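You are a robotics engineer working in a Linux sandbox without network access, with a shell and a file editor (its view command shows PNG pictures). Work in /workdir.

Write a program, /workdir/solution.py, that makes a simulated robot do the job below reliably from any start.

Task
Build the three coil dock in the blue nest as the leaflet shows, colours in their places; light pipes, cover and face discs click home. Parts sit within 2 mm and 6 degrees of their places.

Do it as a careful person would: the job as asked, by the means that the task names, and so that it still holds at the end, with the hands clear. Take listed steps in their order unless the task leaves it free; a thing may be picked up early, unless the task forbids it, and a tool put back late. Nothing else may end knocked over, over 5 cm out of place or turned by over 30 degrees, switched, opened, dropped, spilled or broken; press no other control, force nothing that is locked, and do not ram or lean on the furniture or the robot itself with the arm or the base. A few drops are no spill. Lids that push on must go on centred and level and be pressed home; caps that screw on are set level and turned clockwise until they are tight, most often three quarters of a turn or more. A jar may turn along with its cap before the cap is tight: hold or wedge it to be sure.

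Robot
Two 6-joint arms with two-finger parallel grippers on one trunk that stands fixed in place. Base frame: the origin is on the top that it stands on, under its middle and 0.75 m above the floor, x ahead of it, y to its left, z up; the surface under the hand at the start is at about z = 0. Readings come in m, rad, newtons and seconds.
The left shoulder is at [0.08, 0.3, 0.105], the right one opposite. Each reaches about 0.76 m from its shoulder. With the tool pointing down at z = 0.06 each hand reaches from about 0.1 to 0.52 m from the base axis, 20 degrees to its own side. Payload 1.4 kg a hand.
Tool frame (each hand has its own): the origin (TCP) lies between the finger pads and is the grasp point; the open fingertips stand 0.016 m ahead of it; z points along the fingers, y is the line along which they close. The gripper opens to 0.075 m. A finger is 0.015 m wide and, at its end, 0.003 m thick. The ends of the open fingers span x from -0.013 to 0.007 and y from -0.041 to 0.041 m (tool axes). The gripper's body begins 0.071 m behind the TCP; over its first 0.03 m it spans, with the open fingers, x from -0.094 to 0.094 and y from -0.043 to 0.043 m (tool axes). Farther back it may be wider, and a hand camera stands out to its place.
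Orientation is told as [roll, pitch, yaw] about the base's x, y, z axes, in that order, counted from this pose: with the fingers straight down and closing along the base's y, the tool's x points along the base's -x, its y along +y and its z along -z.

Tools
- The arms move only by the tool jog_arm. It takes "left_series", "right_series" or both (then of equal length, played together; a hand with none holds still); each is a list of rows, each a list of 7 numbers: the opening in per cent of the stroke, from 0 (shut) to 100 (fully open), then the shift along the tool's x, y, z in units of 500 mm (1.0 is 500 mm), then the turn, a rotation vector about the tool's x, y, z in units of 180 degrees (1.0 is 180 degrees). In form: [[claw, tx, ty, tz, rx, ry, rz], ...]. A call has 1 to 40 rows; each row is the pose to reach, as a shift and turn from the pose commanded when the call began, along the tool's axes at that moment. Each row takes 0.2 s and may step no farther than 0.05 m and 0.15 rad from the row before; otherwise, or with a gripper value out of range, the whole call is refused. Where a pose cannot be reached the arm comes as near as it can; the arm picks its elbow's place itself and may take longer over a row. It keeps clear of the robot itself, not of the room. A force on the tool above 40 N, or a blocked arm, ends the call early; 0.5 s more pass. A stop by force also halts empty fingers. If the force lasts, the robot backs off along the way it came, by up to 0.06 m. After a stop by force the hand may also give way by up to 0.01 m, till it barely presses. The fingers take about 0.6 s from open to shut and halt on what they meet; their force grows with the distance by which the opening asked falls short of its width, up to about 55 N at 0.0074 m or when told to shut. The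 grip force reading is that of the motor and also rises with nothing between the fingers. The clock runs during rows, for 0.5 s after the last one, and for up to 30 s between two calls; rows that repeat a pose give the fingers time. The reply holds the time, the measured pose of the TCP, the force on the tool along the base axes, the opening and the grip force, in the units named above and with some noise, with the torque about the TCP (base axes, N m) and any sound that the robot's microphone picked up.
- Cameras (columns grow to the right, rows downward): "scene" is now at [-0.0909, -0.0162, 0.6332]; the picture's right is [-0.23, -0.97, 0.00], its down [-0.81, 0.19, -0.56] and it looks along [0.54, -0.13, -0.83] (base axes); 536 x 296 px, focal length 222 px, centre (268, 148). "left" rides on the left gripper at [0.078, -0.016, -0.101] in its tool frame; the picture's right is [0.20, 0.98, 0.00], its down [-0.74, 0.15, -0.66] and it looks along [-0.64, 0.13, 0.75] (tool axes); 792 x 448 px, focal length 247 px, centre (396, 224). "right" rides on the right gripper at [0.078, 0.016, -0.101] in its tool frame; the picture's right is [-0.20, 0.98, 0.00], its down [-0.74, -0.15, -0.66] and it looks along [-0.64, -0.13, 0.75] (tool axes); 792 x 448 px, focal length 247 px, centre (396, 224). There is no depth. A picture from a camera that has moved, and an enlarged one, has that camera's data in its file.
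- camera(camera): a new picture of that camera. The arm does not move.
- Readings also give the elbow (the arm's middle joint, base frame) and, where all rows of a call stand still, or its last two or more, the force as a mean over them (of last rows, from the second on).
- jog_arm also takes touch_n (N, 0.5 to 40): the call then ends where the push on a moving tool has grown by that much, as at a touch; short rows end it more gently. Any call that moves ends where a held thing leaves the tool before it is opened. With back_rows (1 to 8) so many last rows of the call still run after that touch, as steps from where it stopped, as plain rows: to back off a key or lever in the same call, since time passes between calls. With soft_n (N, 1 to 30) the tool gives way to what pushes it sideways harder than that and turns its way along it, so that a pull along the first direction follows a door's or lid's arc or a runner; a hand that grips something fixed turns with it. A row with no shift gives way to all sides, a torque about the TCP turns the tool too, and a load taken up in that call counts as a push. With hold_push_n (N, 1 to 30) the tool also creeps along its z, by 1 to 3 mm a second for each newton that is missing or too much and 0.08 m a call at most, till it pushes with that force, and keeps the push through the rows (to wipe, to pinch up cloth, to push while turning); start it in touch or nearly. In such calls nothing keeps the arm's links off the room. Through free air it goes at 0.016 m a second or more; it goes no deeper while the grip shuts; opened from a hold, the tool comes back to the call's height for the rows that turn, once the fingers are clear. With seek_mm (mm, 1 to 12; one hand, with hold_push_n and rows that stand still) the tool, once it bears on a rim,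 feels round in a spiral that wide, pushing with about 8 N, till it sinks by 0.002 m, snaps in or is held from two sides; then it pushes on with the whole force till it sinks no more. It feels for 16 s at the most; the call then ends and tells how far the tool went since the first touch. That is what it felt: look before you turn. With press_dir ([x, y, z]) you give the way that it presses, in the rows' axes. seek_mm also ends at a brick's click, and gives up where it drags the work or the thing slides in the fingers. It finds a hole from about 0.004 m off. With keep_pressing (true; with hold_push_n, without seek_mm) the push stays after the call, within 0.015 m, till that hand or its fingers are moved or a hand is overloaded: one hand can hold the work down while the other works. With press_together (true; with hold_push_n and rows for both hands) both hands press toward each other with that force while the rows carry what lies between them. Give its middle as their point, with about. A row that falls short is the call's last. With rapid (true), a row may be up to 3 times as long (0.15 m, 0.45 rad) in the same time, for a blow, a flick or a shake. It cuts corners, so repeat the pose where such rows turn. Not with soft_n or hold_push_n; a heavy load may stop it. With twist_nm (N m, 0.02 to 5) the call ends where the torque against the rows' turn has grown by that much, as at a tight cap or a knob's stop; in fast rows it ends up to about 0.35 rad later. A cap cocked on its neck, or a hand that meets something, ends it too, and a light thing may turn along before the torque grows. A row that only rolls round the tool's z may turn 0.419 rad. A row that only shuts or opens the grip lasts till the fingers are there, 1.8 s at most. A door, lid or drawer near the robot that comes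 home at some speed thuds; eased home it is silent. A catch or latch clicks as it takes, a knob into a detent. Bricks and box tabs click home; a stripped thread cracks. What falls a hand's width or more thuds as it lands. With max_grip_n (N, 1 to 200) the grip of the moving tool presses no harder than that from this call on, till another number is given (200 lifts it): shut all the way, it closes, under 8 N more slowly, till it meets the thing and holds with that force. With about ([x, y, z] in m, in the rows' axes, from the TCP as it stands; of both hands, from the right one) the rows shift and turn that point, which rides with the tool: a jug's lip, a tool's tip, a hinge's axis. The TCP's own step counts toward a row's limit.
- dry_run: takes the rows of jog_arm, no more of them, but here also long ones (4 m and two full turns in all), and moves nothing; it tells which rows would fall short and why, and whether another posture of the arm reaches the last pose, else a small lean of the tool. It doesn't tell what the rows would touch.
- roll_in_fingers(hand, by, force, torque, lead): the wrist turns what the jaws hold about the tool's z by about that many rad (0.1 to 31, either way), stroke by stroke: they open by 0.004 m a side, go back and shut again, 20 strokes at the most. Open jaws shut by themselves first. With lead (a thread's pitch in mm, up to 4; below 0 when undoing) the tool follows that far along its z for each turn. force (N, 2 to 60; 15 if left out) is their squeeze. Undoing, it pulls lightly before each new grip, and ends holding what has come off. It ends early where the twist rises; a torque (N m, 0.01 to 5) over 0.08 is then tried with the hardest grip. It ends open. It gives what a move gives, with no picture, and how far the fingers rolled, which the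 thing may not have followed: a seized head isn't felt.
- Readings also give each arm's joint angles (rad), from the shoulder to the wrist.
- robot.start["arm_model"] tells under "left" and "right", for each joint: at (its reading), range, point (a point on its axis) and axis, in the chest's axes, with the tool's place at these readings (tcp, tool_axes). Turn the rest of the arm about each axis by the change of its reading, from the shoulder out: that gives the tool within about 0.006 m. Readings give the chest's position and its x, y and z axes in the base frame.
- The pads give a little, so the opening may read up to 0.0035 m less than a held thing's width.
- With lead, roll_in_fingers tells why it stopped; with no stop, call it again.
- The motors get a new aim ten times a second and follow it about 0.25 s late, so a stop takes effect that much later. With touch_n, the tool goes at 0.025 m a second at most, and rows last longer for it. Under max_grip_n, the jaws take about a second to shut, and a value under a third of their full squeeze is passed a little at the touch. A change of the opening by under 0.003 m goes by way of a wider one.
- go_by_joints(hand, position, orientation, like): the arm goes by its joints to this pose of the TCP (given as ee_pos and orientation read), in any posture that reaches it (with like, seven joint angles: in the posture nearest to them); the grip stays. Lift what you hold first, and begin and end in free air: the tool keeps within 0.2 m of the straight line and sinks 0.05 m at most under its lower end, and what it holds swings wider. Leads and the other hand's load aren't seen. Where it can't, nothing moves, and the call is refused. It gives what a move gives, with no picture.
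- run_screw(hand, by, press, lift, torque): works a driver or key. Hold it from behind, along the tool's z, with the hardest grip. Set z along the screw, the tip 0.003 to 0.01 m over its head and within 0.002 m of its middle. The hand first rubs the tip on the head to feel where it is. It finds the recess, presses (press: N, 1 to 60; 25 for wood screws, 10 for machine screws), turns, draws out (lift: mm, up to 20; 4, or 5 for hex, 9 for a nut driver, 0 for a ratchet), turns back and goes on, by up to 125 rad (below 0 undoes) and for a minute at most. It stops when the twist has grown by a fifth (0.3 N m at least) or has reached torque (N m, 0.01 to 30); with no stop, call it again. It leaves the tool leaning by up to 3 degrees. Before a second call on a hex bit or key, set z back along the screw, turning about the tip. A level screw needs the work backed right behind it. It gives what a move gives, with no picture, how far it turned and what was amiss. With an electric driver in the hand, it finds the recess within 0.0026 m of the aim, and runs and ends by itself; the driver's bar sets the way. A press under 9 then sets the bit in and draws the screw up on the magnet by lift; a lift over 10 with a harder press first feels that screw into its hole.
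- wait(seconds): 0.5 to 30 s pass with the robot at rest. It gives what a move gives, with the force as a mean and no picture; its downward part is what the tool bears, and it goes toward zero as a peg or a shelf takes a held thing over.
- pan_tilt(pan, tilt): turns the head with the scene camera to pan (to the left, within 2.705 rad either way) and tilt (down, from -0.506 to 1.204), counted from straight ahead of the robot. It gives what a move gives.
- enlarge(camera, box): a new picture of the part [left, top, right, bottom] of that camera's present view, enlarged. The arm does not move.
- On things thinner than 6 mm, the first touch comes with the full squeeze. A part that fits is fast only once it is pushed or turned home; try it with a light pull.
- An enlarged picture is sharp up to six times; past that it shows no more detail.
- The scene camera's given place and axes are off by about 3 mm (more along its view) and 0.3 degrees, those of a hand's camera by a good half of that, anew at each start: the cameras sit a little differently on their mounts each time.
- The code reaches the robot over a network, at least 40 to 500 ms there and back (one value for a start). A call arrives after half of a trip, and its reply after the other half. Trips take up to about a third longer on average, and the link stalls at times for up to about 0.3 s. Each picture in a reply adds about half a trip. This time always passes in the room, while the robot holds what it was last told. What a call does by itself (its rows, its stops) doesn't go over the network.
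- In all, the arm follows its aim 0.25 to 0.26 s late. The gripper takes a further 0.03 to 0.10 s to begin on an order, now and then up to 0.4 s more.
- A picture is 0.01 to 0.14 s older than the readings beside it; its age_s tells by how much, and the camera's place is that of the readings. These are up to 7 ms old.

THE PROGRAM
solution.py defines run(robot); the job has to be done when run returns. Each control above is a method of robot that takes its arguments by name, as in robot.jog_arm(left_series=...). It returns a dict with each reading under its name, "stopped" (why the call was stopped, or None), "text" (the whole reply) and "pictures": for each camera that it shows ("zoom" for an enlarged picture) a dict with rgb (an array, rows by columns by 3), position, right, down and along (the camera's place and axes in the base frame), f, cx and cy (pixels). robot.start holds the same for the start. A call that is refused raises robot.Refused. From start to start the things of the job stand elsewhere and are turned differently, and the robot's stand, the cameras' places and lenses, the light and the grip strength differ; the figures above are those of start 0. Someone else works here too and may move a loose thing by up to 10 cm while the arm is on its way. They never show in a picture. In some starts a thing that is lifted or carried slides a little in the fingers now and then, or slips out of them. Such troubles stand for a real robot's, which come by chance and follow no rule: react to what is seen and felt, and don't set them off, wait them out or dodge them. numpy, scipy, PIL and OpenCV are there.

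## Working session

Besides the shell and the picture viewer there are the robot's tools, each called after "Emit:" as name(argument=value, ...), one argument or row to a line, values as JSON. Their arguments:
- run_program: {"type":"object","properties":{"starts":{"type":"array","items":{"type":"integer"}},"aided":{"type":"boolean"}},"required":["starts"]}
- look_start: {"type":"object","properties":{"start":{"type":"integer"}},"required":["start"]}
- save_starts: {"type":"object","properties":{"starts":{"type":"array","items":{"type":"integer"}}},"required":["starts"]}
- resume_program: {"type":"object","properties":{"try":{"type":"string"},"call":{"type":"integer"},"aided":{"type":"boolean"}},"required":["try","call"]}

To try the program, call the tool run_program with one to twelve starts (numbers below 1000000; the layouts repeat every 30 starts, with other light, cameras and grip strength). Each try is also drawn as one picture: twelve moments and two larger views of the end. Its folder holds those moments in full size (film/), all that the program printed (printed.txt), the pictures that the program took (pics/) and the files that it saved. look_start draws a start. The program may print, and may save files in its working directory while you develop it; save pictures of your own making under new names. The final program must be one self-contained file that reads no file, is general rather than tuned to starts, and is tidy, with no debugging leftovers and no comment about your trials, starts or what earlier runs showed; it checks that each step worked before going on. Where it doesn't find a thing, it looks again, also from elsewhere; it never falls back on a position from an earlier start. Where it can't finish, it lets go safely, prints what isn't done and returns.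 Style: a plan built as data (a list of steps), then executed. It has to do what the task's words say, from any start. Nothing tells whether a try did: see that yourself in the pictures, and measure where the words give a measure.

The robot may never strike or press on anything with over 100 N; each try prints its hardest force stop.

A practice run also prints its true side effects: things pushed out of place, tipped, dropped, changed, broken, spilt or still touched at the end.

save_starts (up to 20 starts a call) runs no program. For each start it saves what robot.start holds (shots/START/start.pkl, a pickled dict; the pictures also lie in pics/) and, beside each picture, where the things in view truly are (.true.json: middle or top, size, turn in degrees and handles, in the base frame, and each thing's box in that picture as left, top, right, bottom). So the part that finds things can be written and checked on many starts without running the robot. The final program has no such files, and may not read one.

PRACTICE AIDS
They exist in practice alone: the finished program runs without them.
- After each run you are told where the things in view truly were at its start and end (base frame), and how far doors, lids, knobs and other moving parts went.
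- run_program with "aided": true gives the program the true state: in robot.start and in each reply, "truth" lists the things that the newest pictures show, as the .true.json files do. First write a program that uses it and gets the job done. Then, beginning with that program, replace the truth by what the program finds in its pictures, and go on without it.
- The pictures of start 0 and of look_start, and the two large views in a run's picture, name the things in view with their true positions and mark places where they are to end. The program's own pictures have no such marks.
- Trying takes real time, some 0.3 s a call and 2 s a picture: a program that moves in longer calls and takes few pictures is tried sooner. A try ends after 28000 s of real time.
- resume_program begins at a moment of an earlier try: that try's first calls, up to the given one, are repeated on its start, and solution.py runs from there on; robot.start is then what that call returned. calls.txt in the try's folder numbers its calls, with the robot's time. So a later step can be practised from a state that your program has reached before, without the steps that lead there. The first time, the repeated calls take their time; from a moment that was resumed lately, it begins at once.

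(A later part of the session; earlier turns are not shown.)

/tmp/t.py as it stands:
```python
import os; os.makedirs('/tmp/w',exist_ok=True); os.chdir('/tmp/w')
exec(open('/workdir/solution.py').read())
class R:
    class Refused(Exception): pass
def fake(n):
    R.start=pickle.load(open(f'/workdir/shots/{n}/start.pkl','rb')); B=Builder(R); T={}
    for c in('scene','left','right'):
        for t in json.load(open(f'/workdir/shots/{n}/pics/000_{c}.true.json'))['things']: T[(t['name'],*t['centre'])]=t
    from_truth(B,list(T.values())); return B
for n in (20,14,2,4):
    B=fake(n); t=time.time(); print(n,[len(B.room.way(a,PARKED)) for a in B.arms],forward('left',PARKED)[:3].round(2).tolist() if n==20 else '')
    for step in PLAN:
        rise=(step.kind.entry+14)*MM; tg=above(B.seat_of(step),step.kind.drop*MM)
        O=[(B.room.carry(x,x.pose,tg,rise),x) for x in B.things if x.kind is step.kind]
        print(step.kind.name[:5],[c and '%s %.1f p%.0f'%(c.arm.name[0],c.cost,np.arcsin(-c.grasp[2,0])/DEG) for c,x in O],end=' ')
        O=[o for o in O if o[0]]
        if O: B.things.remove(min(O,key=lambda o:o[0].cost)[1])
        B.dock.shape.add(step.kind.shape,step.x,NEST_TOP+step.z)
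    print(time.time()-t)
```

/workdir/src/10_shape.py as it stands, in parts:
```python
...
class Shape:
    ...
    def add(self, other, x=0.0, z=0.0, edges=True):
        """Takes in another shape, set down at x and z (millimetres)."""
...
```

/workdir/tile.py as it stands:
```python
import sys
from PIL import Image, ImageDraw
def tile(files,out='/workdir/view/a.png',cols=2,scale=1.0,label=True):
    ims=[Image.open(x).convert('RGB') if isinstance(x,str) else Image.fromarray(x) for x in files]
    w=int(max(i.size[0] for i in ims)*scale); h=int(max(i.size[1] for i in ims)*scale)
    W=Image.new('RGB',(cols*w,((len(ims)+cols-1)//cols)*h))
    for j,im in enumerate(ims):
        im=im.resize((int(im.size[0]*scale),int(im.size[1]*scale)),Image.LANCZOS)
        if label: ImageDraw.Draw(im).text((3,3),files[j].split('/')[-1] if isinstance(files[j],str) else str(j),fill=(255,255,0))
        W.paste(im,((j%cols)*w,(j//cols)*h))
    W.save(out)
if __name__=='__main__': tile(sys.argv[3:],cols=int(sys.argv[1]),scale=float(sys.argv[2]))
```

```bash
cd /workdir && cat src/80_work.py hooks/*.py dev.py; cat /tmp/s2.py
```

```text
# ---------------------------------------------------------------- the work

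SLID = spread_of(5 * DEG, 3 * DEG, 3 * MM, 3 * MM)
PUSHED = spread_of(1 * DEG, 6 * DEG, 8 * MM, 2 * MM)


class Builder(Scene):
    # ---- moving

    def go(self, arm, tool):
        """Takes an arm through free air to a pose; the other arm makes room first."""
        for other in self.arms:
            if other is not arm:
                self.park(other)
        joints = joints_for(arm.name, tool)
        if joints is None:
            raise Trouble(f"the {arm.name} arm cannot reach")
        arm.travel(self.room.way(arm, joints))

    def park(self, arm):
        if np.abs(arm.joints - PARKED).max() > 0.1:
            arm.travel(self.room.way(arm, PARKED))

    def find_bearings(self, arm):
        """A first look at the nest tells the arm how far its readings are off."""
        if not arm.oriented:
            self.go(arm, self.room.lookout(arm, self.dock))
            if not self.sight(arm, [arm.picture()], self.dock):
                raise Trouble(f"the {arm.name} hand does not see the nest")
            arm.oriented = True

    # ---- taking a part

    def take(self, thing, carry):
        arm, grip, kind = carry.arm, carry.grip, thing.kind

        def tool_at(height):
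            return above(twin(thing.pose, carry.source, kind.period), height) @ carry.grasp

        self.find_bearings(arm)
        arm.opening = min(STROKE, grip.width * MM + 2 * SPARE + 0.02)
        self.go(arm, tool_at(hover_of(thing, grip)))
        if not self.look(arm, thing, 15 * MM, PUSHED):
            raise Trouble(f"the {kind.name} is not where it was seen")
        arm.opening = min(STROKE, grip.width * MM + 2 * SPARE)
        arm.line(tool_at(hover_of(thing, grip) - 17 * MM))
        self.look(arm, thing, 4 * MM)
        arm.line(tool_at(0), 5 * MM)
        self.look(arm, thing, 3 * MM)
        off = step_between(tool_at(0), arm.tool)
        if np.linalg.norm(off[3:]) > 1 * MM:
            arm.line(tool_at(0))
        arm.set_opening(0, max_grip_n=kind.squeeze)
        if abs(arm.read("gripper_width") - grip.width * MM + 1.5 * MM) > 3 * MM:
            raise Trouble(f"the fingers did not close on the {kind.name}")
        self.attach(arm, thing, grip)
        arm.line(shifted(arm.tool, hover_of(thing, grip) * UP), 5 * MM)
        if not self.look(arm, thing, 3 * MM, SLID):
            raise Trouble(f"the {kind.name} is not in the fingers")

    def attach(self, arm, thing, grip):
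        """The part now rides with the tool, centred and squared by the fingers."""
        terms = [(thing, np.eye(6)), (arm, arm.pull(thing.pose))]
        held = inverse(arm.tool) @ thing.pose
        middle = (grip.x * MM, 0, (max(grip.tips, 0) + grip.top) / 2 * MM)
        held[1, 3] -= apply(held, middle)[1]
        thing.pose, thing.holder, arm.held = held, arm, thing
        self.belief.renew(thing, spread_of(1 * DEG, 1.5 * DEG, 0.6 * MM, 0.4 * MM), terms)

    def let_go(self, arm, grip):
        thing = arm.held
        place = thing.place
        self.belief.renew(thing, spread_of(1 * DEG, 1 * DEG, 1 * MM, 1 * MM),
                          [(thing, np.eye(6)), (arm, -arm.pull(place))])
        thing.pose, thing.holder, arm.held = place, None, None
        arm.set_opening(grip.width * MM + 8 * MM)

    # ---- putting a part in its place

    def seat_of(self, step):
        return self.dock.pose @ level(step.x * MM, 0, (NEST_TOP + step.z) * MM)

    def look_at_dock(self, arm):
        """One picture of the dock and of the part in the hand."""
        length = np.linspace(-0.155, 0.155, 32)
        points = apply(self.dock.pose, [(x, y, 0.015) for x in length for y in (-0.045, 0.045)])
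        local = apply(inverse(arm.camera), points)
        shown = (local[:, 2] > 0.05) & (np.abs(local[:, :2]) < local[:, 2:] * (0.95, 0.55)).all(1)
        pictures = [arm.picture(np.vstack([points[shown], arm.tool[:3, 3]]))]
        if not self.sight(arm, pictures, self.dock):
            raise Trouble("the dock is not seen clearly")
        return pictures

    def put(self, step, thing, carry):
        arm, kind = carry.arm, thing.kind

        def seat():
            return twin(self.seat_of(step), carry.target @ inverse(carry.source) @ source, kind.period)

        def tool_at(height):
            return above(seat(), height * MM) @ inverse(thing.pose)

        def off():
            return step_between(seat(), thing.place)

        source = carry.source @ carry.grasp @ inverse(thing.pose)
        clear = max(kind.entry, self.dock.shape.bounds[1, 2] / MM - NEST_TOP - step.z
                    if kind.size[0] > 100 else 0)
        self.go(arm, tool_at(clear + 14))
        pictures = self.look_at_dock(arm)
        if not self.look(arm, thing, 3 * MM, SLID):
            raise Trouble(f"the {kind.name} is not in the fingers")
        arm.line(tool_at(clear + 4), 4 * MM)
        for _ in range(4):
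            self.sight(arm, self.look_at_dock(arm), thing, SLID)
            if np.linalg.norm(off()[3:5]) < 0.6 * MM:
                break
            arm.line(tool_at(kind.entry + 3), 4 * MM)
        arm.line(tool_at(max(kind.drop, kind.entry - 5)), 2 * MM, free=False)
        reply = arm.line(tool_at(kind.drop), 3 * MM, free=False, push=0 if kind.drop else 3)
        if kind.clicks:
            for push in (8, 14, 20, 26):
                if "click" in reply["text"]:
                    break
                reply = arm.line(tool_at(0), free=False, push=push)
            arm.line(tool_at(0), free=False)
        self.sight(arm, self.look_at_dock(arm), thing, SLID)
        place = seat()
        self.let_go(arm, carry.grip)
        arm.line(shifted(arm.tool, (kind.size[2] - carry.grip.tips + 12) * MM * UP), 5 * MM)
        self.check(arm, step, thing, place)

    def check(self, arm, step, thing, seat):
        """Makes sure that the part sits in its place."""
        thing.pose = seat
        carry = carry_steps(inverse(self.dock.pose) @ seat)
        self.belief.renew(thing, spread_of(2 * DEG, 1 * DEG, 0.4 * MM, 2 * MM), [(self.dock, carry)])
        pictures = self.look_at_dock(arm)
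        if not self.look(arm, thing, 5 * MM, SLID):
            raise Trouble(f"the {thing.kind.name} is not seen in its place")
        self.things.remove(thing)
        self.dock.shape.add(thing.shape, step.x, NEST_TOP + step.z, edges=thing.kind is not SINK)
        return step_between(twin(self.seat_of(step), thing.pose, thing.kind.period), thing.pose)

    def fit(self, step):
        rise = (step.kind.entry + 14) * MM + (25 * MM if step.kind is COVER else 0)
        target = above(self.seat_of(step), step.kind.drop * MM)
        options = [(self.room.carry(t, t.pose, target, rise), t) for t in self.things if t.kind is step.kind]
        options = [(carry, thing) for carry, thing in options if carry]
        if not options:
            raise Trouble(f"no arm can bring a {step.kind.name}")
        carry, thing = min(options, key=lambda option: option[0].cost)
        self.take(thing, carry)
        self.put(step, thing, carry)


KINDS = {"dock floor": FLOOR, "green circuit board": BOARD, "small fan": FAN, "light pipe": PIPE, "finned heat sink": SINK, "ferrite disc": FERRITE, "blue rimmed coil": COILS[0], "yellow rimmed coil": COILS[1], "red rimmed coil": COILS[2], "white dock cover": COVER, "black face disc": FACES[0], "grey face disc": FACES[1], "pink face disc": FACES[2]}
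def truth_survey(B):
    found = {}; data = []
    def take_truth():
        for t in D.last_truth: found[(t["name"], round(t["centre"][0], 2), round(t["centre"][1], 2))] = t
    raw = lambda p: dict(png=cv2.imencode(".png", p.rgb)[1], f=p.f, c=p.centre, pose=p.pose)
    for pan in (0.62, -0.62):
        whole = B.head.turn_to(pan, 0.98); take_truth(); n = int(np.ceil(650 / whole.f)); tiles = []
        for i in range(n):
            for j in range(n):
                tiles.append(raw(B.head.enlarge(whole.size * ((i + .5) / n, (j + .5) / n), n * .97))); take_truth()
        data.append(dict(whole=raw(whole), tiles=tiles))
    pickle.dump(dict(views=data, truth=list(found.values()), reading={k: v for k, v in B.link.reading.items() if k not in ("pictures", "truth")}), open("survey.pkl", "wb"))
    return list(found.values())
def from_truth(B, T):
    red = [t for t in T if t["name"].startswith("red")][0]["centre"]; N = np.array([red[0] - .013, red[1] + .23])
    B.dock = Thing(NEST, level(*N, 0, -90 * DEG)); B.dock.shape = nest_shape(); B.things.append(B.dock)
    B.belief.renew(B.dock, spread_of(.1 * DEG, .5 * DEG, 2 * MM, .7 * MM))
    for t in T:
        if t["name"] in KINDS:
            k = KINDS[t["name"]]; th = Thing(k, level(*t["centre"][:2], t["centre"][2] - k.size[2] / 2 * MM if k is FLOOR else t["foot_top_z"][0], t["yaw"] * DEG)); B.things.append(th)
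            tilt = max(.3, t["tilt"]) * DEG
            B.belief.renew(th, spread_of(tilt, (1.5 if k.period or k is SINK else .3) * DEG, 2 * MM, .7 * MM + tilt * .01))
    s = Shape(); s.box(-108, 108, -68, 68, 0, 3); B.room.fixtures.append((s, level(N[0] - .025, N[1] - .305, 0, -90 * DEG)))
    s = Shape(); s.hull([(x, y, z) for y in (-225, 225) for x, z in ((0, 0), (75, 270), (200, 0))]); B.room.fixtures.append((s, level(N[0] + .2, N[1] + .035)))
    log("things", len(B.things), [t for t in T if t["name"] not in KINDS])
def run(robot):
    B = D.B = Builder(robot)
    try:
        for arm in B.arms: log("calibrated", arm.calibrate(), np.round(arm.mount[:3, 3] / MM, 1))
        for arm in B.arms: B.park(arm)
        from_truth(B, truth_survey(B))
        for step in PLAN:
            try: B.fit(step)
            except Trouble as e:
                log("TROUBLE", e)
                if "no arm can" not in str(e) or step.kind.size[0] > 100: break
        for arm in B.arms: B.park(arm)
    except Exception:
        log(traceback.format_exc())
def run(robot):
    B = D.B = Builder(robot)
    for arm in B.arms: arm.travel([PARKED])
    T = truth_survey(B)


# ======================= development hooks (not part of the final program)
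import pickle, time, os, traceback, json
np.set_printoptions(precision=2, suppress=True, linewidth=220)
LOG = open("log.txt", "w", buffering=1); os.makedirs("ov", exist_ok=True); T0 = time.time()
class D: calls = 0; n = 0; truth = {}; B = None; keep = True
def log(*a): print("[%d %.0fs]" % (D.calls, time.time() - T0), *a, file=LOG)
def fmt(s): return "r(%.1f %.1f %.1f) t(%.1f %.1f %.1f)" % (*(s[:3] / DEG), *(s[3:] / MM))
_call = Link.call
def call(self, control, **k):
    r = _call(self, control, **k); D.calls += 1
    if "truth" in r and r["truth"]: D.last_truth = r["truth"]["things"] if isinstance(r["truth"], dict) else r["truth"]
    extra = [l for l in r["text"].split("\n") if not l.startswith(("time_s", "left_", "right_", "chest", "head pan", "left joints", "right joints", "taken")) and "times; it has" not in l and l.strip()]
    if extra or r.get("stopped"): log("  !!", control, r.get("stopped"), extra)
    return r
Link.call = call
def overlay(fitter, where):
    seen = {id(p): r for p, r in fitter.seen(where)}; p = fitter.pictures[0]
    im = (255 * (p.rgb / 255.) ** .7).astype("uint8").copy()
    if id(p) in seen:
        for u, v in p.project(apply(where, seen[id(p)][:, :3])):
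            cv2.circle(im, (int((u - .5) * 16), int((v - .5) * 16)), 14, (255, 0, 0), -1, cv2.LINE_AA, 4)
    return im
_locate = Fitter.locate
def locate(self, guess, spread):
    f = _locate(self, guess, spread); D.fits.append((self, guess, spread, f)); return f
Fitter.locate = locate; D.fits = []
_sight = Builder.sight
def sight(self, eye, pictures, thing, doubt=None):
    D.fits = []; t = time.process_time(); r = _sight(self, eye, pictures, thing, doubt); D.n += 1
    F, g, sp, f = D.fits[-1] if r is None or r is D.fits[-1][3] else D.fits[0]
    log("  see#%d" % D.n, eye.name, thing.kind.name, "HELD" if thing.holder else "", "OK" if r else "FAIL", " ".join("%.2f" % x[3].support for x in D.fits), "n=%d" % f.count, fmt(f.step), "cpu %.1f" % (time.process_time() - t))
    if D.keep:
        cv2.imwrite("ov/%03d.jpg" % D.n, overlay(F, f.pose)[..., ::-1], [cv2.IMWRITE_JPEG_QUALITY, 85])
        pickle.dump(dict(kind=thing.kind.name, held=bool(thing.holder), pics=[dict(png=cv2.imencode(".png", p.rgb)[1], f=p.f, c=p.centre, pose=p.pose) for p in pictures], guess=g, spread=sp, pose=f.pose, support=f.support,
                         blinds=[(s.hulls, s.drums, w) for s, w in F.blinds], tool=inverse(eye.mount) if eye is not self.head else None), open("ov/%03d.pkl" % D.n, "wb"))
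    return r
Builder.sight = sight
_follow = Arm.follow
def follow(self, path, push=0.0, free=True, **k):
    before = self.motors; r = _follow(self, path, push, free, **k)
    goal = forward(self.name, path[-1]); e = self.tool[:3, 3] - goal[:3, 3]
    F = r.get(self.name + "_mean force", r[self.name + "_ft_force"])
    log("  move", self.name, "n=%d" % len(path), "push %g" % push if push else "", "at", np.round(self.tool[:3, 3] / MM, 1), "err", np.round(e / MM, 1), "dq", np.round((self.joints - path[-1]) * 1e3).astype(int), "mv", np.round((self.motors - before) * 1e3).astype(int), "F", np.round(F, 0), "w %.1f" % (self.read("gripper_width") / MM))
    return r
Arm.follow = follow
_open = Arm.set_opening
def set_opening(self, o, **k):
    r = _open(self, o, **k); log("  grip", self.name, "%.1f -> %.1f" % (o / MM, self.read("gripper_width") / MM), "N", self.read("finger_force")); return r
Arm.set_opening = set_opening
_take = Builder.take
def take(self, thing, c):
    t = c.source @ c.grasp; u = c.target @ c.grasp
    log("TAKE", thing.kind.name, thing.pose[:3, 3].round(3).tolist(), c.arm.name, "cost %.1f" % c.cost, "pitch %.0f" % (np.arcsin(-c.grasp[2, 0]) / DEG), "yaw %.0f -> %.0f" % (yaw_of(t @ pose(TOOL_DOWN)) / DEG, yaw_of(u @ pose(TOOL_DOWN)) / DEG))
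    return _take(self, thing, c)
Builder.take = take
_check = Builder.check
def check(self, arm, step, thing, seat):
    r = _check(self, arm, step, thing, seat); log("CHECK", thing.kind.name, fmt(r), "errs", np.round(arm.errors[0] * 1e3), "fric", np.round(arm.friction * 1e3), "bias", np.round(arm.bias * 1e3)); return r
Builder.check = check
import glob,pickle,sys,time
for _f in sorted(glob.glob('/workdir/src/*.py')): exec(compile(open(_f).read(),_f,'exec'))
sys.path.insert(0,'/workdir')
from tile import tile
np.set_printoptions(precision=3,suppress=True,linewidth=200)
def overlay(fitter,where,gamma=0.7,only=None):
    out=[]
    seen={id(p):r for p,r in fitter.seen(where)}
    for p in fitter.pictures:
        if only is not None and not only(p): continue
        im=(255*(p.rgb/255.)**gamma).astype('uint8').copy()
        if id(p) in seen:
            for u,v in p.project(apply(where,seen[id(p)][:,:3])):
                cv2.circle(im,(int((u-.5)*16),int((v-.5)*16)),14,(255,0,0),-1,cv2.LINE_AA,4)
        out.append(im)
    return out
def rectify(pics,where,x0,x1,y0,y1,z,ppm=5,gamma=0.7):
    X,Y=np.meshgrid(np.arange(x0,x1,1/ppm),np.arange(y1,y0,-1/ppm)); P=apply(where,np.stack([X,Y,X*0+z],-1)*MM)
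    out=np.zeros(X.shape+(3,))
    for p in sorted(pics,key=lambda p:p.f):
        px=p.project(P); m=p.inside(px,1); out[m]=p.colours(px)[m]
    out=(255*(out/255)**gamma).astype('uint8')
    for x in range(int(np.ceil(x0/10))*10,int(x1),10):
        u=int((x-x0)*ppm); cv2.line(out,(u,0),(u,6),(255,255,0)); 
        if x%20==0: cv2.putText(out,str(x),(u-10,18),0,0.35,(255,255,0))
    for y in range(int(np.ceil(y0/10))*10,int(y1),10):
        v=int((y1-y)*ppm); cv2.line(out,(0,v),(6,v),(255,255,0)); cv2.putText(out,str(y),(8,v+4),0,0.35,(255,255,0))
    return out
def shape_fit(make,params,views,free,reach=(1.0,0.6,0.4,0.3,0.2,0.2,0.2),sig=2.0):
    """views: list of [pictures, where, blinds]; joint fit of poses and shape params"""
    params=dict(params); p0=dict(params); n=len(free)
    for w in reach:
        A=np.eye(n)/sig**2; b=np.array([(p0[k]-params[k])/sig**2 for k in free]); keep=[]
        for v in views:
            pics,where,bl=v; sh=make(**params); F=Fitter(pics,sh,bl); eye=inverse(where)[:3,3]
            def allrows(s):
                s.hides=lambda pts,e,grow=0:np.zeros(len(pts),bool); s.edges=[e*np.r_[np.ones(12),0] for e in s.edges]; return s.samples(eye)
            base=allrows(make(**params)); D=[]
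            for k in free:
                r=allrows(make(**{**params,k:params[k]+1e-6})); 
                if len(r)!=len(base): r=allrows(make(**{**params,k:params[k]-1e-6})); D.append((base[:,:3]-r[:,:3])/1e-6)
                else: D.append((r[:,:3]-base[:,:3])/1e-6)
            D=np.array(D); index={tuple(r):i for i,r in enumerate(base)}
            Hh=np.zeros((6+n,6+n)); g=np.zeros(6+n)
            for pic,rows,pull,miss,trust,sigma in F.matches(where,w*MM):
                i=[index[tuple(r)] for r in rows]
                J=np.c_[pull,np.einsum('knj,nj->nk',D[:,i],pull[:,3:])]; wt=trust/(sigma+.5)**2
                Hh+=(J*wt[:,None]).T@J; g+=J.T@(wt*miss)
            Hp=Hh[:6,:6]+np.linalg.inv(spread_of(.03,.03,.005,.005)); K=np.linalg.solve(Hp,np.c_[Hh[:6,6:],g[:6]])
            A+=Hh[6:,6:]-Hh[6:,:6]@K[:,:n]; b+=g[6:]-Hh[6:,:6]@K[:,n]; keep.append(K)
        d=np.linalg.solve(A,b)
        for k,x in zip(free,d): params[k]+=x
        for v,K in zip(views,keep): v[1]=moved(v[1],K[:,n]-K[:,:n]@d)
    sd=np.sqrt(np.diag(np.linalg.inv(A)))
    print(' '.join('%s=%.2f(%.2f)'%(k,params[k],s) for k,s in zip(free,sd)))
    return params
def pics_of(s): return [Picture(s['full'])]+[Picture(z) for z in s['zoom']]
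def unraw(d):
    T=d['pose']; return Picture(dict(rgb=cv2.imdecode(d['png'],1),f=d['f'],cx=d['c'][0],cy=d['c'][1],right=T[:3,0],down=T[:3,1],along=T[:3,2],position=T[:3,3]))
def save(im,name='a'): cv2.imwrite('/workdir/view/%s.png'%name,np.clip(im,0,255).astype('uint8')[...,::-1])
KINDS = {"dock floor": FLOOR, "green circuit board": BOARD, "small fan": FAN, "light pipe": PIPE, "finned heat sink": SINK, "ferrite disc": FERRITE, "blue rimmed coil": COILS[0], "yellow rimmed coil": COILS[1], "red rimmed coil": COILS[2], "white dock cover": COVER, "black face disc": FACES[0], "grey face disc": FACES[1], "pink face disc": FACES[2]}
def truth_things(T):
    out=[]
    for t in T:
        k=KINDS.get(t['name'])
        if k: out.append((k,level(*t["centre"][:2], t["centre"][2] - .016 if k is FLOOR else t["foot_top_z"][0], t["yaw"] * DEG),t['tilt']))
    f=[w[:3,3] for k,w,_ in out if k is FERRITE]
    if len(f)==3: out.append((NEST,level(f[0][0]+.063,max(p[1] for p in f)+.235,0,-90*DEG),0))
    return out
def surveys():
    for f in sorted(glob.glob('/workdir/runs/*/survey.pkl')): yield f.split('/')[-2],pickle.load(open(f,'rb'))
def sightings(pattern='011*',kind=None):
    for f in sorted(glob.glob('/workdir/runs/%s/ov/*.pkl'%pattern)):
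        d=pickle.load(open(f,'rb'))
        if kind and not d['kind'].endswith(kind): continue
        d['name']=f.split('/')[-3].replace('_start','_')+':'+f[-7:-4]; d['pictures']=[unraw(p) for p in d['pics']]; B=[]
        for b in d['blinds']:
            s=Shape()
            s.solids=[Hull(h,[]) for h in b[0]]+[Drum(x[:2],*x[2:]) for x in b[1]] if len(b)==3 else [Hull(x[0],[Drum(*h) for h in x[1]]) if len(x)==2 else Drum(*x) for x in b[0]]
            B.append((s,b[-1]))
        d['blinds']=B; yield d
exec(open('/workdir/dev.py').read())
class R:
    class Refused(Exception): pass
for name,S in surveys():
    if len(sys.argv)>1 and name[-2:] not in sys.argv[1:]: continue
    R.start=pickle.load(open('/workdir/shots/%d/start.pkl'%(int(name[-2:])%30),'rb')); B=Scene(R); B.link.reading=S['reading']; T=truth_things(S['truth']); t0=time.time(); bad=[]; good=[]
    def match(k,w): return [i for i,(kk,ww,_) in enumerate(T) if kk is k and np.linalg.norm(ww[:2,3]-w[:2,3])<.025 and (not k.period or abs(wrapped(yaw_of(ww)-yaw_of(w),k.period))<.4)]
    def trials(k,tr):
        for m,w in tr:
            if k is LEAFLET: continue
            if match(k,w):
                if m<.8: good.append('%s %.2f'%(k.name,m))
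            elif m>.6: bad.append('%s %.2f %s'%(k.name,m,w[:2,3].round(2).tolist()))
    B.trials=trials
    for v in S['views']:
        pics=[unraw(t) for t in v['tiles']]; B.head.told=pics[0].pose; B.belief.loosen(B.head, spread_of(0.1 * DEG, 0.1 * DEG, 0.5 * MM, 0.5 * MM)); B.scan(B.head,pics)
    E=[np.linalg.norm(t.pose[:2,3]-T[m[0]][1][:2,3])/MM for t in B.things for m in [match(t.kind,t.pose)] if m]; f=B.all_of(FLOOR)
    print(name[-2:],'%.0fs'%(time.time()-t0),'miss',[k.name for k in B.missing().elements()],'unk',[(t.kind.name,t.pose[:2,3].round(2).tolist()) for t in B.things if not match(t.kind,t.pose) and t.kind is not LEAFLET],'err %.1f %.1f'%(np.median(E),max(E)),
      'floor',[(round(angle_between(x.pose[:3,2],UP)/DEG),round(x.pose[2,3]/MM)) for x in f],[(t,round(w[2,3]/MM)) for k,w,t in T if k is FLOOR],'weak',good,'BAD',bad)
```

```bash
cd /workdir && cat /tmp/m.py; cat tile.py ov.py ed.py; ls runs; ls runs/011*; cp /tmp/s2.py /tmp/s.py /tmp/m.py /tmp/t.py exp/ 2>/dev/null; python /tmp/m.py 32 37
```

```text
exec(open('/workdir/dev.py').read())
ims=[]
for f in sys.argv[1:]:
    S=pickle.load(open(glob.glob('/workdir/runs/*_start%s/survey.pkl'%f)[-1],'rb'))
    X,Y=np.meshgrid(np.arange(.78,-.05,-.0022),np.arange(.85,-.8,-.0022),indexing='ij'); P=np.stack([X,Y,X*0+.005],-1)
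    out=np.zeros(X.shape+(3,))
    for v in S['views']:
        for t in v['tiles']:
            p=unraw(t); L=apply(inverse(p.pose),P); px=p.project(L); m=p.inside(px,1)&(L[...,2]>0); out[m]=p.colours(px,.7)[m]
    ims.append(out.astype('uint8'))
tile(ims,cols=2)
import sys
from PIL import Image, ImageDraw
def tile(files,out='/workdir/view/a.png',cols=2,scale=1.0,label=True):
    ims=[Image.open(x).convert('RGB') if isinstance(x,str) else Image.fromarray(x) for x in files]
    w=int(max(i.size[0] for i in ims)*scale); h=int(max(i.size[1] for i in ims)*scale)
    W=Image.new('RGB',(cols*w,((len(ims)+cols-1)//cols)*h))
    for j,im in enumerate(ims):
        im=im.resize((int(im.size[0]*scale),int(im.size[1]*scale)),Image.LANCZOS)
        if label: ImageDraw.Draw(im).text((3,3),files[j].split('/')[-1] if isinstance(files[j],str) else str(j),fill=(255,255,0))
        W.paste(im,((j%cols)*w,(j//cols)*h))
    W.save(out)
if __name__=='__main__': tile(sys.argv[3:],cols=int(sys.argv[1]),scale=float(sys.argv[2]))
import sys
from tile import tile
# ov.py cols scale run:n ...
F=[]
for a in sys.argv[3:]:
    r,ns=a.split(':'); r=r.replace('_','_start')
    F+=['/workdir/runs/%s/ov/%03d.jpg'%(r,int(n)) for n in ns.split(',')]
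tile(F,cols=int(sys.argv[1]),scale=float(sys.argv[2]))
def edit(p,*pairs):
    p='/workdir/'+p; s=open(p).read()
    for a,b in pairs:
        if isinstance(a,tuple):
            i=s.index(a[0]); j=s.index(a[1],i) if a[1] else len(s); s=s[:i]+b+s[j:]
        else:
            assert a in s,(p,a)
            s=s.replace(a,b)
    open(p,'w').write(s)
002_start1
004_start0
005_start10
006_start10
007_start10
008_start20
009_start2
009_start20
009_start27
010_start2
010_start20
011_start14
011_start20
011_start25
012_start30
012_start31
012_start32
012_start33
012_start34
012_start35
012_start36
012_start37
012_start38
012_start39
012_start40
012_start41
runs/011_start14:
calls.txt
film
film.png
log.txt
ov
pics
printed.txt
solution.py
survey.pkl

runs/011_start20:
calls.txt
film
film.png
log.txt
ov
pics
printed.txt
solution.py
survey.pkl

runs/011_start25:
calls.txt
film
film.png
log.txt
ov
pics
printed.txt
solution.py
survey.pkl
```

View /workdir/view/a.png

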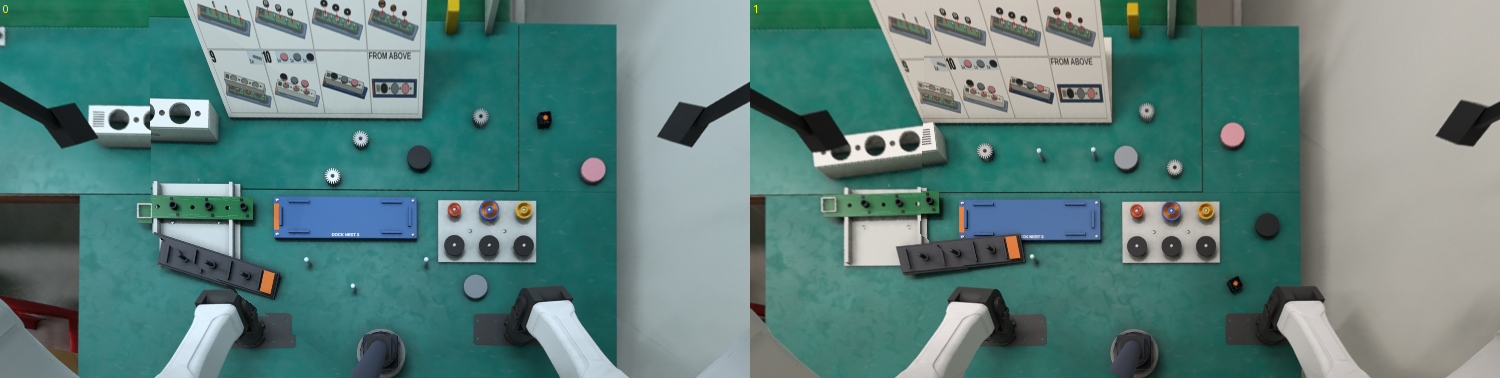

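```bash
cd /workdir && grep -E "TAKE|CHECK|TROUBLE|!!" runs/011_start20/log.txt | cut -c1-170; grep -c . runs/011_start20/calls.txt; tail -3 runs/011_start20/calls.txt | cut -c1-200; awk '/TAKE heat sink/{c++} c==1' runs/011_start20/log.txt | cut -c1-190 | head -30
```

```text
[30 26s] TAKE floor [0.17, 0.138, 0.0] left cost 0.3 pitch -0 yaw -158 -> -165
[63 82s] CHECK floor r(-0.2 0.0 -0.0) t(-0.2 -0.1 1.3) errs [ -3.  14.  -4.  25.  28. -17.] fric [2. 3. 2. 3. 4. 3.] bias [ 2. -1. -0. -0.  2.  0.]
[63 82s] TAKE board [0.335, 0.255, 0.014] left cost 0.8 pitch 8 yaw -90 -> -90
[85 126s] CHECK board r(0.3 -0.0 0.1) t(-0.4 0.1 1.0) errs [ -1.  16.  -8.  26.  26. -18.] fric [2. 5. 2. 3. 3. 4.] bias [ 0. -1.  2. -1.  0.  1.]
[85 126s] TAKE fan [0.508, -0.383, 0.0] right cost 1.4 pitch 8 yaw -40 -> 90
[116 187s] CHECK fan r(-6.5 -0.7 -0.1) t(0.1 -0.2 0.6) errs [ -0.  16.  -6.  29.   3. -45.] fric [2. 3. 5. 7. 4. 3.] bias [ 0. -0. -1. -0.  0. -0.]
[116 188s] TAKE light pipe [0.389, -0.147, 0.0] right cost 0.4 pitch -0 yaw 70 -> 45
[134 218s]   !! jog_arm None ['heard: snap']
[144 235s] CHECK light pipe r(0.7 0.3 -0.0) t(0.0 0.1 0.1) errs [ -1.  19. -11.  30.   4. -46.] fric [2. 3. 2. 3. 2. 3.] bias [ 0. -2. -0. -1.  1. -1.]
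[144 235s] TAKE light pipe [0.466, -0.373, 0.0] right cost 0.4 pitch -0 yaw -74 -> 45
[169 279s]   !! jog_arm None ['heard: snap']
[180 301s] CHECK light pipe r(-0.3 0.8 0.0) t(0.1 -0.3 -0.1) errs [  2.  15.  -8.  27.   3. -48.] fric [2. 2. 2. 4. 3. 3.] bias [-0. -1. -1. -2.  0. -1.]
[180 301s] TAKE light pipe [0.416, -0.028, 0.0] right cost 0.5 pitch -0 yaw 138 -> 30
[202 344s]   !! jog_arm None ['heard: snap']
[212 365s] CHECK light pipe r(-0.3 -0.4 -0.0) t(0.2 0.2 0.4) errs [  2.  13.  -4.  25.   5. -51.] fric [2. 2. 3. 4. 2. 4.] bias [ 1. -0. -2.  1. -0.  0.]
[212 366s] TAKE heat sink [0.178, -0.171, 0.0] right cost 1.1 pitch -0 yaw 102 -> 120
[238 418s] CHECK heat sink r(-0.1 0.2 0.0) t(-0.1 0.0 1.0) errs [  0.  12.   0.  23.   5. -53.] fric [3. 2. 2. 3. 2. 3.] bias [ 0. -0. -3.  2.  1. -1.]
[238 419s] TAKE heat sink [0.389, -0.537, 0.0] right cost 1.1 pitch -0 yaw -132 -> 60
[262 474s] CHECK heat sink r(-0.1 -0.3 -0.0) t(-0.1 0.1 1.0) errs [  2.  11.   1.  22.   5. -51.] fric [2. 2. 4. 5. 2. 3.] bias [-0. -1. -1. -1.  1.  0.]
[262 474s] TAKE heat sink [0.523, -0.298, 0.0] right cost 4.6 pitch -30 yaw -116 -> -75
[294 538s] CHECK heat sink r(-0.1 0.4 0.0) t(0.2 -0.0 1.1) errs [  3.   8.   4.  20.   5. -51.] fric [2. 2. 3. 3. 2. 3.] bias [ 1. -2. -0.  1.  0.  1.]
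[294 539s] TAKE ferrite [0.237, -0.455, 0.015] right cost 0.3 pitch -0 yaw -45 -> 106
[323 596s] CHECK ferrite r(0.7 -3.8 0.0) t(-0.7 -0.2 -0.0) errs [  4.   7.   5.  20.   4. -49.] fric [2. 3. 5. 6. 2. 3.] bias [ 0. -1. -2.  1.  0. -1.]
[323 596s] TAKE ferrite [0.237, -0.38, 0.015] right cost 0.2 pitch -0 yaw -45 -> 61
[347 650s] CHECK ferrite r(1.0 -5.7 0.1) t(-0.7 -0.7 -0.2) errs [  5.   8.   5.  19.   3. -49.] fric [3. 2. 2. 4. 2. 3.] bias [-1. -2. -0. -0.  0. -1.]
[347 650s] TAKE ferrite [0.237, -0.305, 0.015] right cost 0.2 pitch -0 yaw -30 -> 61
[370 702s] CHECK ferrite r(8.2 -8.7 0.6) t(-2.0 -2.6 2.3) errs [  5.   8.   4.  19.   3. -50.] fric [2. 4. 3. 3. 2. 3.] bias [ 1. -0. -0.  1. -2. -0.]
[370 702s] TAKE blue coil [0.313, -0.38, 0.015] right cost 0.4 pitch -0 yaw -15 -> 121
[398 754s] CHECK blue coil r(0.2 -0.3 0.0) t(-0.1 -0.2 0.1) errs [  6.   8.   4.  19.   3. -49.] fric [2. 3. 2. 3. 2. 3.] bias [ 0. -1. -0.  0. -1.  2.]
[398 755s] TAKE yellow coil [0.313, -0.455, 0.015] right cost 1.3 pitch 8 yaw -30 -> 46
[421 800s] CHECK yellow coil r(-0.0 -0.3 -0.0) t(0.0 -0.1 -0.0) errs [  7.   8.   4.  20.   2. -49.] fric [2. 4. 2. 3. 2. 3.] bias [ 1. -2.  1. -1. -0.  1.]
[421 800s] TAKE red coil [0.313, -0.305, 0.015] right cost 1.6 pitch -0 yaw 0 -> 31
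[446 847s] CHECK red coil r(0.7 -0.4 0.0) t(-0.1 -0.2 0.1) errs [  7.   9.   2.  20.   2. -50.] fric [2. 4. 2. 3. 2. 3.] bias [ 0. -2. -0. -0. -1.  1.]
[446 847s] TAKE cover [0.526, 0.318, 0.0] left cost 1.2 pitch 15 yaw 50 -> -89
[461 901s] TROUBLE the dock is not seen clearly
463
461 814.5 s enlarge
462 823.4 s jog_arm
463 826.2 s jog_arm
[212 366s] TAKE heat sink [0.178, -0.171, 0.0] right cost 1.1 pitch -0 yaw 102 -> 120
[213 369s]   move right n=26  at [ 178.  -175.    48.4] err [-0.6 -1.3 -0.1] dq [-2 -6  5  2 -2 -5] mv [ 530 -367  472  -95    3 -723] F [0. 0. 1.] w 64.0
[214 371s]   see#97 right heat sink  OK 0.97 n=184 r(-0.4 -0.2 2.5) t(5.3 1.9 3.4) cpu 0.3
[215 372s]   move right n=4  at [ 173.  -171.4   32.7] err [-0.9  0.8  0.4] dq [ 4 -2 -1  1 -2  1] mv [ 34  20  44 -70  -3  29] F [0. 1. 0.] w 44.1
[216 373s]   see#98 right heat sink  OK 0.96 n=184 r(-0.2 0.0 0.2) t(0.3 0.5 1.4) cpu 0.2
[217 375s]   move right n=5  at [ 174.  -173.    20.9] err [ 0.5 -0.6  0.3] dq [-7 -1 -1  2 -3 -2] mv [-13  19  35 -53  -1  -1] F [-0. -0.  0.] w 44.1
[218 376s]   see#99 right heat sink  OK 0.94 n=184 r(-0.1 -0.0 0.1) t(0.2 0.4 0.7) cpu 0.2
[219 377s]   move right n=2  at [ 172.8 -172.5   20.7] err [-0.4 -0.1  0. ] dq [ 0 -6  3 -2 -2 -1] mv [13 -7  5 -3  1  2] F [-0. -0. -0.] w 44.1
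[220 379s]   grip right 0.0 -> 32.2 N 16.9
[221 382s]   move right n=10  at [ 172.6 -171.2   49.8] err [-0.4  1.   0.4] dq [ 4  1 -3  1 -1  1] mv [  3 -44 -90 134   0   1] F [-0. -0.  0.] w 32.2
[222 384s]   see#100 right heat sink HELD OK 0.93 n=163 r(-0.0 -0.1 0.1) t(-0.2 0.1 0.6) cpu 0.2
[223 392s]   move right n=35  at [295.7   0.7  75.7] err [-0.8  1.2  0.8] dq [ 2  0 -5  3 -3 -1] mv [ -27  749 -953  209    0 -343] F [0. 0. 1.] w 32.2
[224 393s]   see#101 right nest  OK 0.80 n=427 r(0.1 0.6 0.1) t(-3.0 -0.4 0.4) cpu 0.1
[225 394s]   see#102 right heat sink HELD OK 0.95 n=163 r(-0.1 0.0 0.1) t(-0.2 0.2 0.5) cpu 0.0
[226 396s]   move right n=5  at [295.3   1.   63.6] err [-1.   1.5 -1.1] dq [ 5  3  0 -4  2  5] mv [  9   5  36 -47   2   8] F [-0.  1.  1.] w 32.2
[227 397s]   see#103 right nest  OK 0.78 n=431 r(0.1 0.2 -0.0) t(-0.5 -0.3 0.5) cpu 0.1
[227 397s]   see#104 right heat sink HELD OK 0.96 n=163 r(-0.1 -0.0 0.0) t(-0.2 0.2 0.4) cpu 0.0
[228 399s]   move right n=2  at [295.6  -0.2  63.6] err [-0.6  0.3 -0. ] dq [ 3  1 -1  2  2  1] mv [-6 -2  1  2 -1 -2] F [-0.  0. -0.] w 32.2
[229 400s]   see#105 right nest  OK 0.82 n=444 r(0.0 0.1 -0.1) t(0.3 0.0 -0.1) cpu 0.1
[229 400s]   see#106 right heat sink HELD OK 0.96 n=163 r(-0.1 -0.0 0.0) t(-0.2 0.2 0.4) cpu 0.0
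[230 401s]   move right n=2  at [295.8  -0.4  63.7] err [-0.3  0.   0.2] dq [ 1 -4  5 -5  2  4] mv [-2 -5  7 -7  0  4] F [1. 1. 0.] w 32.2
[231 403s]   see#107 right nest  OK 0.81 n=440 r(0.1 0.1 -0.0) t(-0.2 0.1 0.1) cpu 0.1
[231 403s]   see#108 right heat sink HELD OK 0.96 n=163 r(-0.1 0.0 0.0) t(-0.2 0.2 0.3) cpu 0.0
[232 405s]   move right n=7  at [296.4  -0.6  55.2] err [ 0.3 -0.2 -0.3] dq [-1 -1  3 -3 -1  2] mv [ -3   7  23 -29  -2  -2] F [-2. -1.  0.] w 32.2
[233 410s]   move right n=8 push 3 at [295.7  -0.1  41.2] err [-0.4  0.3 -0.3] dq [2 1 0 0 1 0] mv [  7  12  39 -47   2  -2] F [-1. -1.  5.] w 32.2
[234 411s]   see#109 right nest  OK 0.85 n=423 r(-0.2 0.1 0.1) t(-0.4 -0.6 -1.0) cpu 0.1
[234 412s]   see#110 right heat sink HELD OK 0.96 n=147 r(-0.0 -0.0 0.1) t(-0.2 0.2 0.4) cpu 0.0
[235 414s]   grip right 42.0 -> 42.4 N 0.2
[236 416s]   move right n=7  at [295.9  -0.7  59.7] err [0.1 0.1 0.6] dq [ 0  0 -2  2  1 -1] mv [ -1 -13 -58  72   2  -1] F [ 1.  1. -0.] w 42.4
[237 417s]   see#111 right nest  OK 0.86 n=482 r(0.1 0.2 -0.0) t(-0.3 0.4 0.9) cpu 0.1
```

```bash
cd /workdir && python - <<'E'
import json,glob
T=json.load(open(glob.glob('shots/20/*scene*.true.json')[0] if glob.glob('shots/20/*scene*.true.json') else glob.glob('shots/20/pics/*scene*.true.json')[0]))
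T=T['things'] if isinstance(T,dict) else T
seen=set()
for t in T:
    if t['name'] not in seen: print({k:v for k,v in t.items() if k!='box'}); seen.add(t['name'])
E
for s in 14 20 25; do tail -4 runs/011_start$s/log.txt | cut -c1-200; done
```

```text
{'name': 'dock floor', 'centre': [0.17, 0.138, 0.016], 'size': [0.27, 0.058, 0.032], 'yaw': -83.0, 'tilt': 0, 'foot_top_z': [0.0, 0.032]}
{'name': 'green circuit board', 'centre': [0.335, 0.255, 0.018], 'size': [0.26, 0.049, 0.009], 'yaw': -90.0, 'tilt': 0, 'foot_top_z': [0.014, 0.023]}
{'name': 'small fan', 'centre': [0.508, -0.383, 0.007], 'size': [0.026, 0.026, 0.013], 'yaw': -130.0, 'tilt': 0, 'foot_top_z': [0.0, 0.013]}
{'name': 'finned heat sink', 'centre': [0.389, -0.537, 0.005], 'size': [0.034, 0.032, 0.01], 'yaw': 168.0, 'tilt': 0, 'foot_top_z': [0.0, 0.01]}
{'name': 'ferrite disc', 'centre': [0.237, -0.305, 0.016], 'size': [0.044, 0.042, 0.002], 'yaw': -90.0, 'tilt': 0, 'foot_top_z': [0.015, 0.018]}
{'name': 'blue rimmed coil', 'centre': [0.313, -0.38, 0.017], 'size': [0.043, 0.041, 0.004], 'yaw': -90.0, 'tilt': 0, 'foot_top_z': [0.015, 0.019]}
{'name': 'yellow rimmed coil', 'centre': [0.313, -0.455, 0.017], 'size': [0.036, 0.034, 0.004], 'yaw': -90.0, 'tilt': 0, 'foot_top_z': [0.015, 0.019]}
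{'name': 'red rimmed coil', 'centre': [0.313, -0.305, 0.017], 'size': [0.029, 0.028, 0.004], 'yaw': -90.0, 'tilt': 0, 'foot_top_z': [0.015, 0.019]}
{'name': 'light pipe', 'centre': [0.416, -0.028, 0.012], 'size': [0.01, 0.01, 0.024], 'yaw': -27.0, 'tilt': 0, 'foot_top_z': [0.0, 0.024]}
{'name': 'white dock cover', 'centre': [0.526, 0.318, 0.017], 'size': [0.27, 0.058, 0.033], 'yaw': 50.0, 'tilt': 0, 'foot_top_z': [0.0, 0.033]}
{'name': 'black face disc', 'centre': [0.23, -0.582, 0.005], 'size': [0.052, 0.052, 0.011], 'yaw': -164.0, 'tilt': 0, 'foot_top_z': [0.0, 0.011]}
[253 468s]   move right n=10  at [ 216.5 -678.3   50.7] err [ 0.1 -0.   0.2] dq [ 1  1 -2  2  1  2] mv [  0 -23 -81 105   1   2] F [ 0. -1. -2.] w 32.9
[254 469s]   see#109 right heat sink HELD FAIL 0.39 0.38 n=171 r(8.9 -12.4 -2.4) t(-0.2 1.6 -1.4) cpu 0.3
[254 469s] TROUBLE the heat sink is not in the fingers
[256 481s]   move right n=51  at [ 310.8 -299.   403.6] err [-1.5  1.   0. ] dq [ 0 -2 -3  7 -7 -5] mv [ 1063 -1259   294  -419   -23  1496] F [-1. -0. -1.] w 32.9
[460 899s]   move left n=74  at [294.2 -61.3  90.6] err [ 0.5  1.3 -0.6] dq [-1  1  0  3  4  5] mv [ 1028  -138   147   -52  -339 -1372] F [ 1. -1. -1.] w 57.7
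[461 901s]   see#235 left nest  FAIL 0.87 n=3 r(0.1 -0.0 0.1) t(-0.2 1.1 0.0) cpu 0.1
[461 901s] TROUBLE the dock is not seen clearly
[463 919s]   move left n=50  at [308.9 300.8 400.6] err [-3.5  0.8 -3. ] dq [-3 -5 -2 21  0 -2] mv [-1003 -1279   494  -376   134   543] F [ 1. -0.  0.] w 57.7
[463 859s]   move left n=97  at [ 301.8 -166.3   90.9] err [-0.5 -0.  -1.7] dq [ 0  5 -3  3 -4 -7] mv [ 793  145 -333  236 -350 -654] F [-2.  3. -2.] w 57.6
[464 860s]   see#231 left nest  FAIL 0.00 n=0 r(0.0 0.0 0.0) t(0.0 0.0 0.0) cpu 0.1
[464 860s] TROUBLE the dock is not seen clearly
[466 878s]   move left n=61  at [309.8 300.9 399.9] err [-2.5  0.9 -3.7] dq [ 2 -5  4 15  8  0] mv [-1053 -1528   880  -308   258   475] F [-0.  2.  0.] w 57.6
```

```bash
cd /workdir && python ov.py 2 0.8 011_20:235,234,101,153 011_14:109,108; grep -n "ferrite" runs/011_start20/log.txt | sed -n 20,42p | cut -c1-150
```

```text
363:[340 634s]   see#168 right ferrite HELD OK 0.77 0.79 n=77 r(-0.0 -0.1 0.0) t(-0.0 0.0 -0.0) cpu 0.3
367:[343 643s]   see#170 right ferrite HELD OK 0.79 0.72 n=65 r(0.3 -0.2 -0.0) t(-0.1 -0.1 0.4) cpu 0.3
371:[347 650s]   see#172 right ferrite  OK 0.72 0.76 n=82 r(1.1 -5.9 -0.0) t(-1.8 -1.5 2.0) cpu 0.5
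372:[347 650s] CHECK ferrite r(1.0 -5.7 0.1) t(-0.7 -0.7 -0.2) errs [  5.   8.   5.  19.   3. -49.] fric [3. 2. 2. 4. 2. 3.] bias [-1. -2. -0. -0.  0.
373:[347 650s] TAKE ferrite [0.237, -0.305, 0.015] right cost 0.2 pitch -0 yaw -30 -> 61
375:[350 660s]   see#173 right ferrite  OK 0.91 n=91 r(-0.0 -0.6 -0.1) t(3.5 -6.5 0.3) cpu 0.2
377:[352 662s]   see#174 right ferrite  OK 0.90 n=90 r(-0.2 0.2 -0.0) t(0.0 -0.4 0.2) cpu 0.3
379:[354 665s]   see#175 right ferrite  OK 0.91 n=90 r(-0.3 0.2 -0.0) t(0.0 -0.4 -0.0) cpu 0.3
383:[358 671s]   see#176 right ferrite HELD OK 0.86 n=77 r(1.7 -1.6 0.0) t(-0.1 -0.4 -0.3) cpu 0.2
386:[361 680s]   see#178 right ferrite HELD OK 0.83 n=71 r(-0.0 -0.3 0.0) t(-0.1 0.1 0.1) cpu 0.0
389:[363 683s]   see#180 right ferrite HELD OK 0.81 n=71 r(-0.1 -0.0 -0.0) t(0.2 0.3 -0.4) cpu 0.0
393:[366 694s]   see#182 right ferrite HELD OK 0.75 0.73 n=60 r(0.3 -0.5 -0.0) t(-0.0 -0.1 0.4) cpu 0.3
397:[370 702s]   see#184 right ferrite  OK 0.67 0.77 n=82 r(8.2 -8.8 -0.0) t(-2.2 -2.7 2.6) cpu 0.6
398:[370 702s] CHECK ferrite r(8.2 -8.7 0.6) t(-2.0 -2.6 2.3) errs [  5.   8.   4.  19.   3. -50.] fric [2. 4. 3. 3. 2. 3.] bias [ 1. -0. -0.  1. -2. 
```

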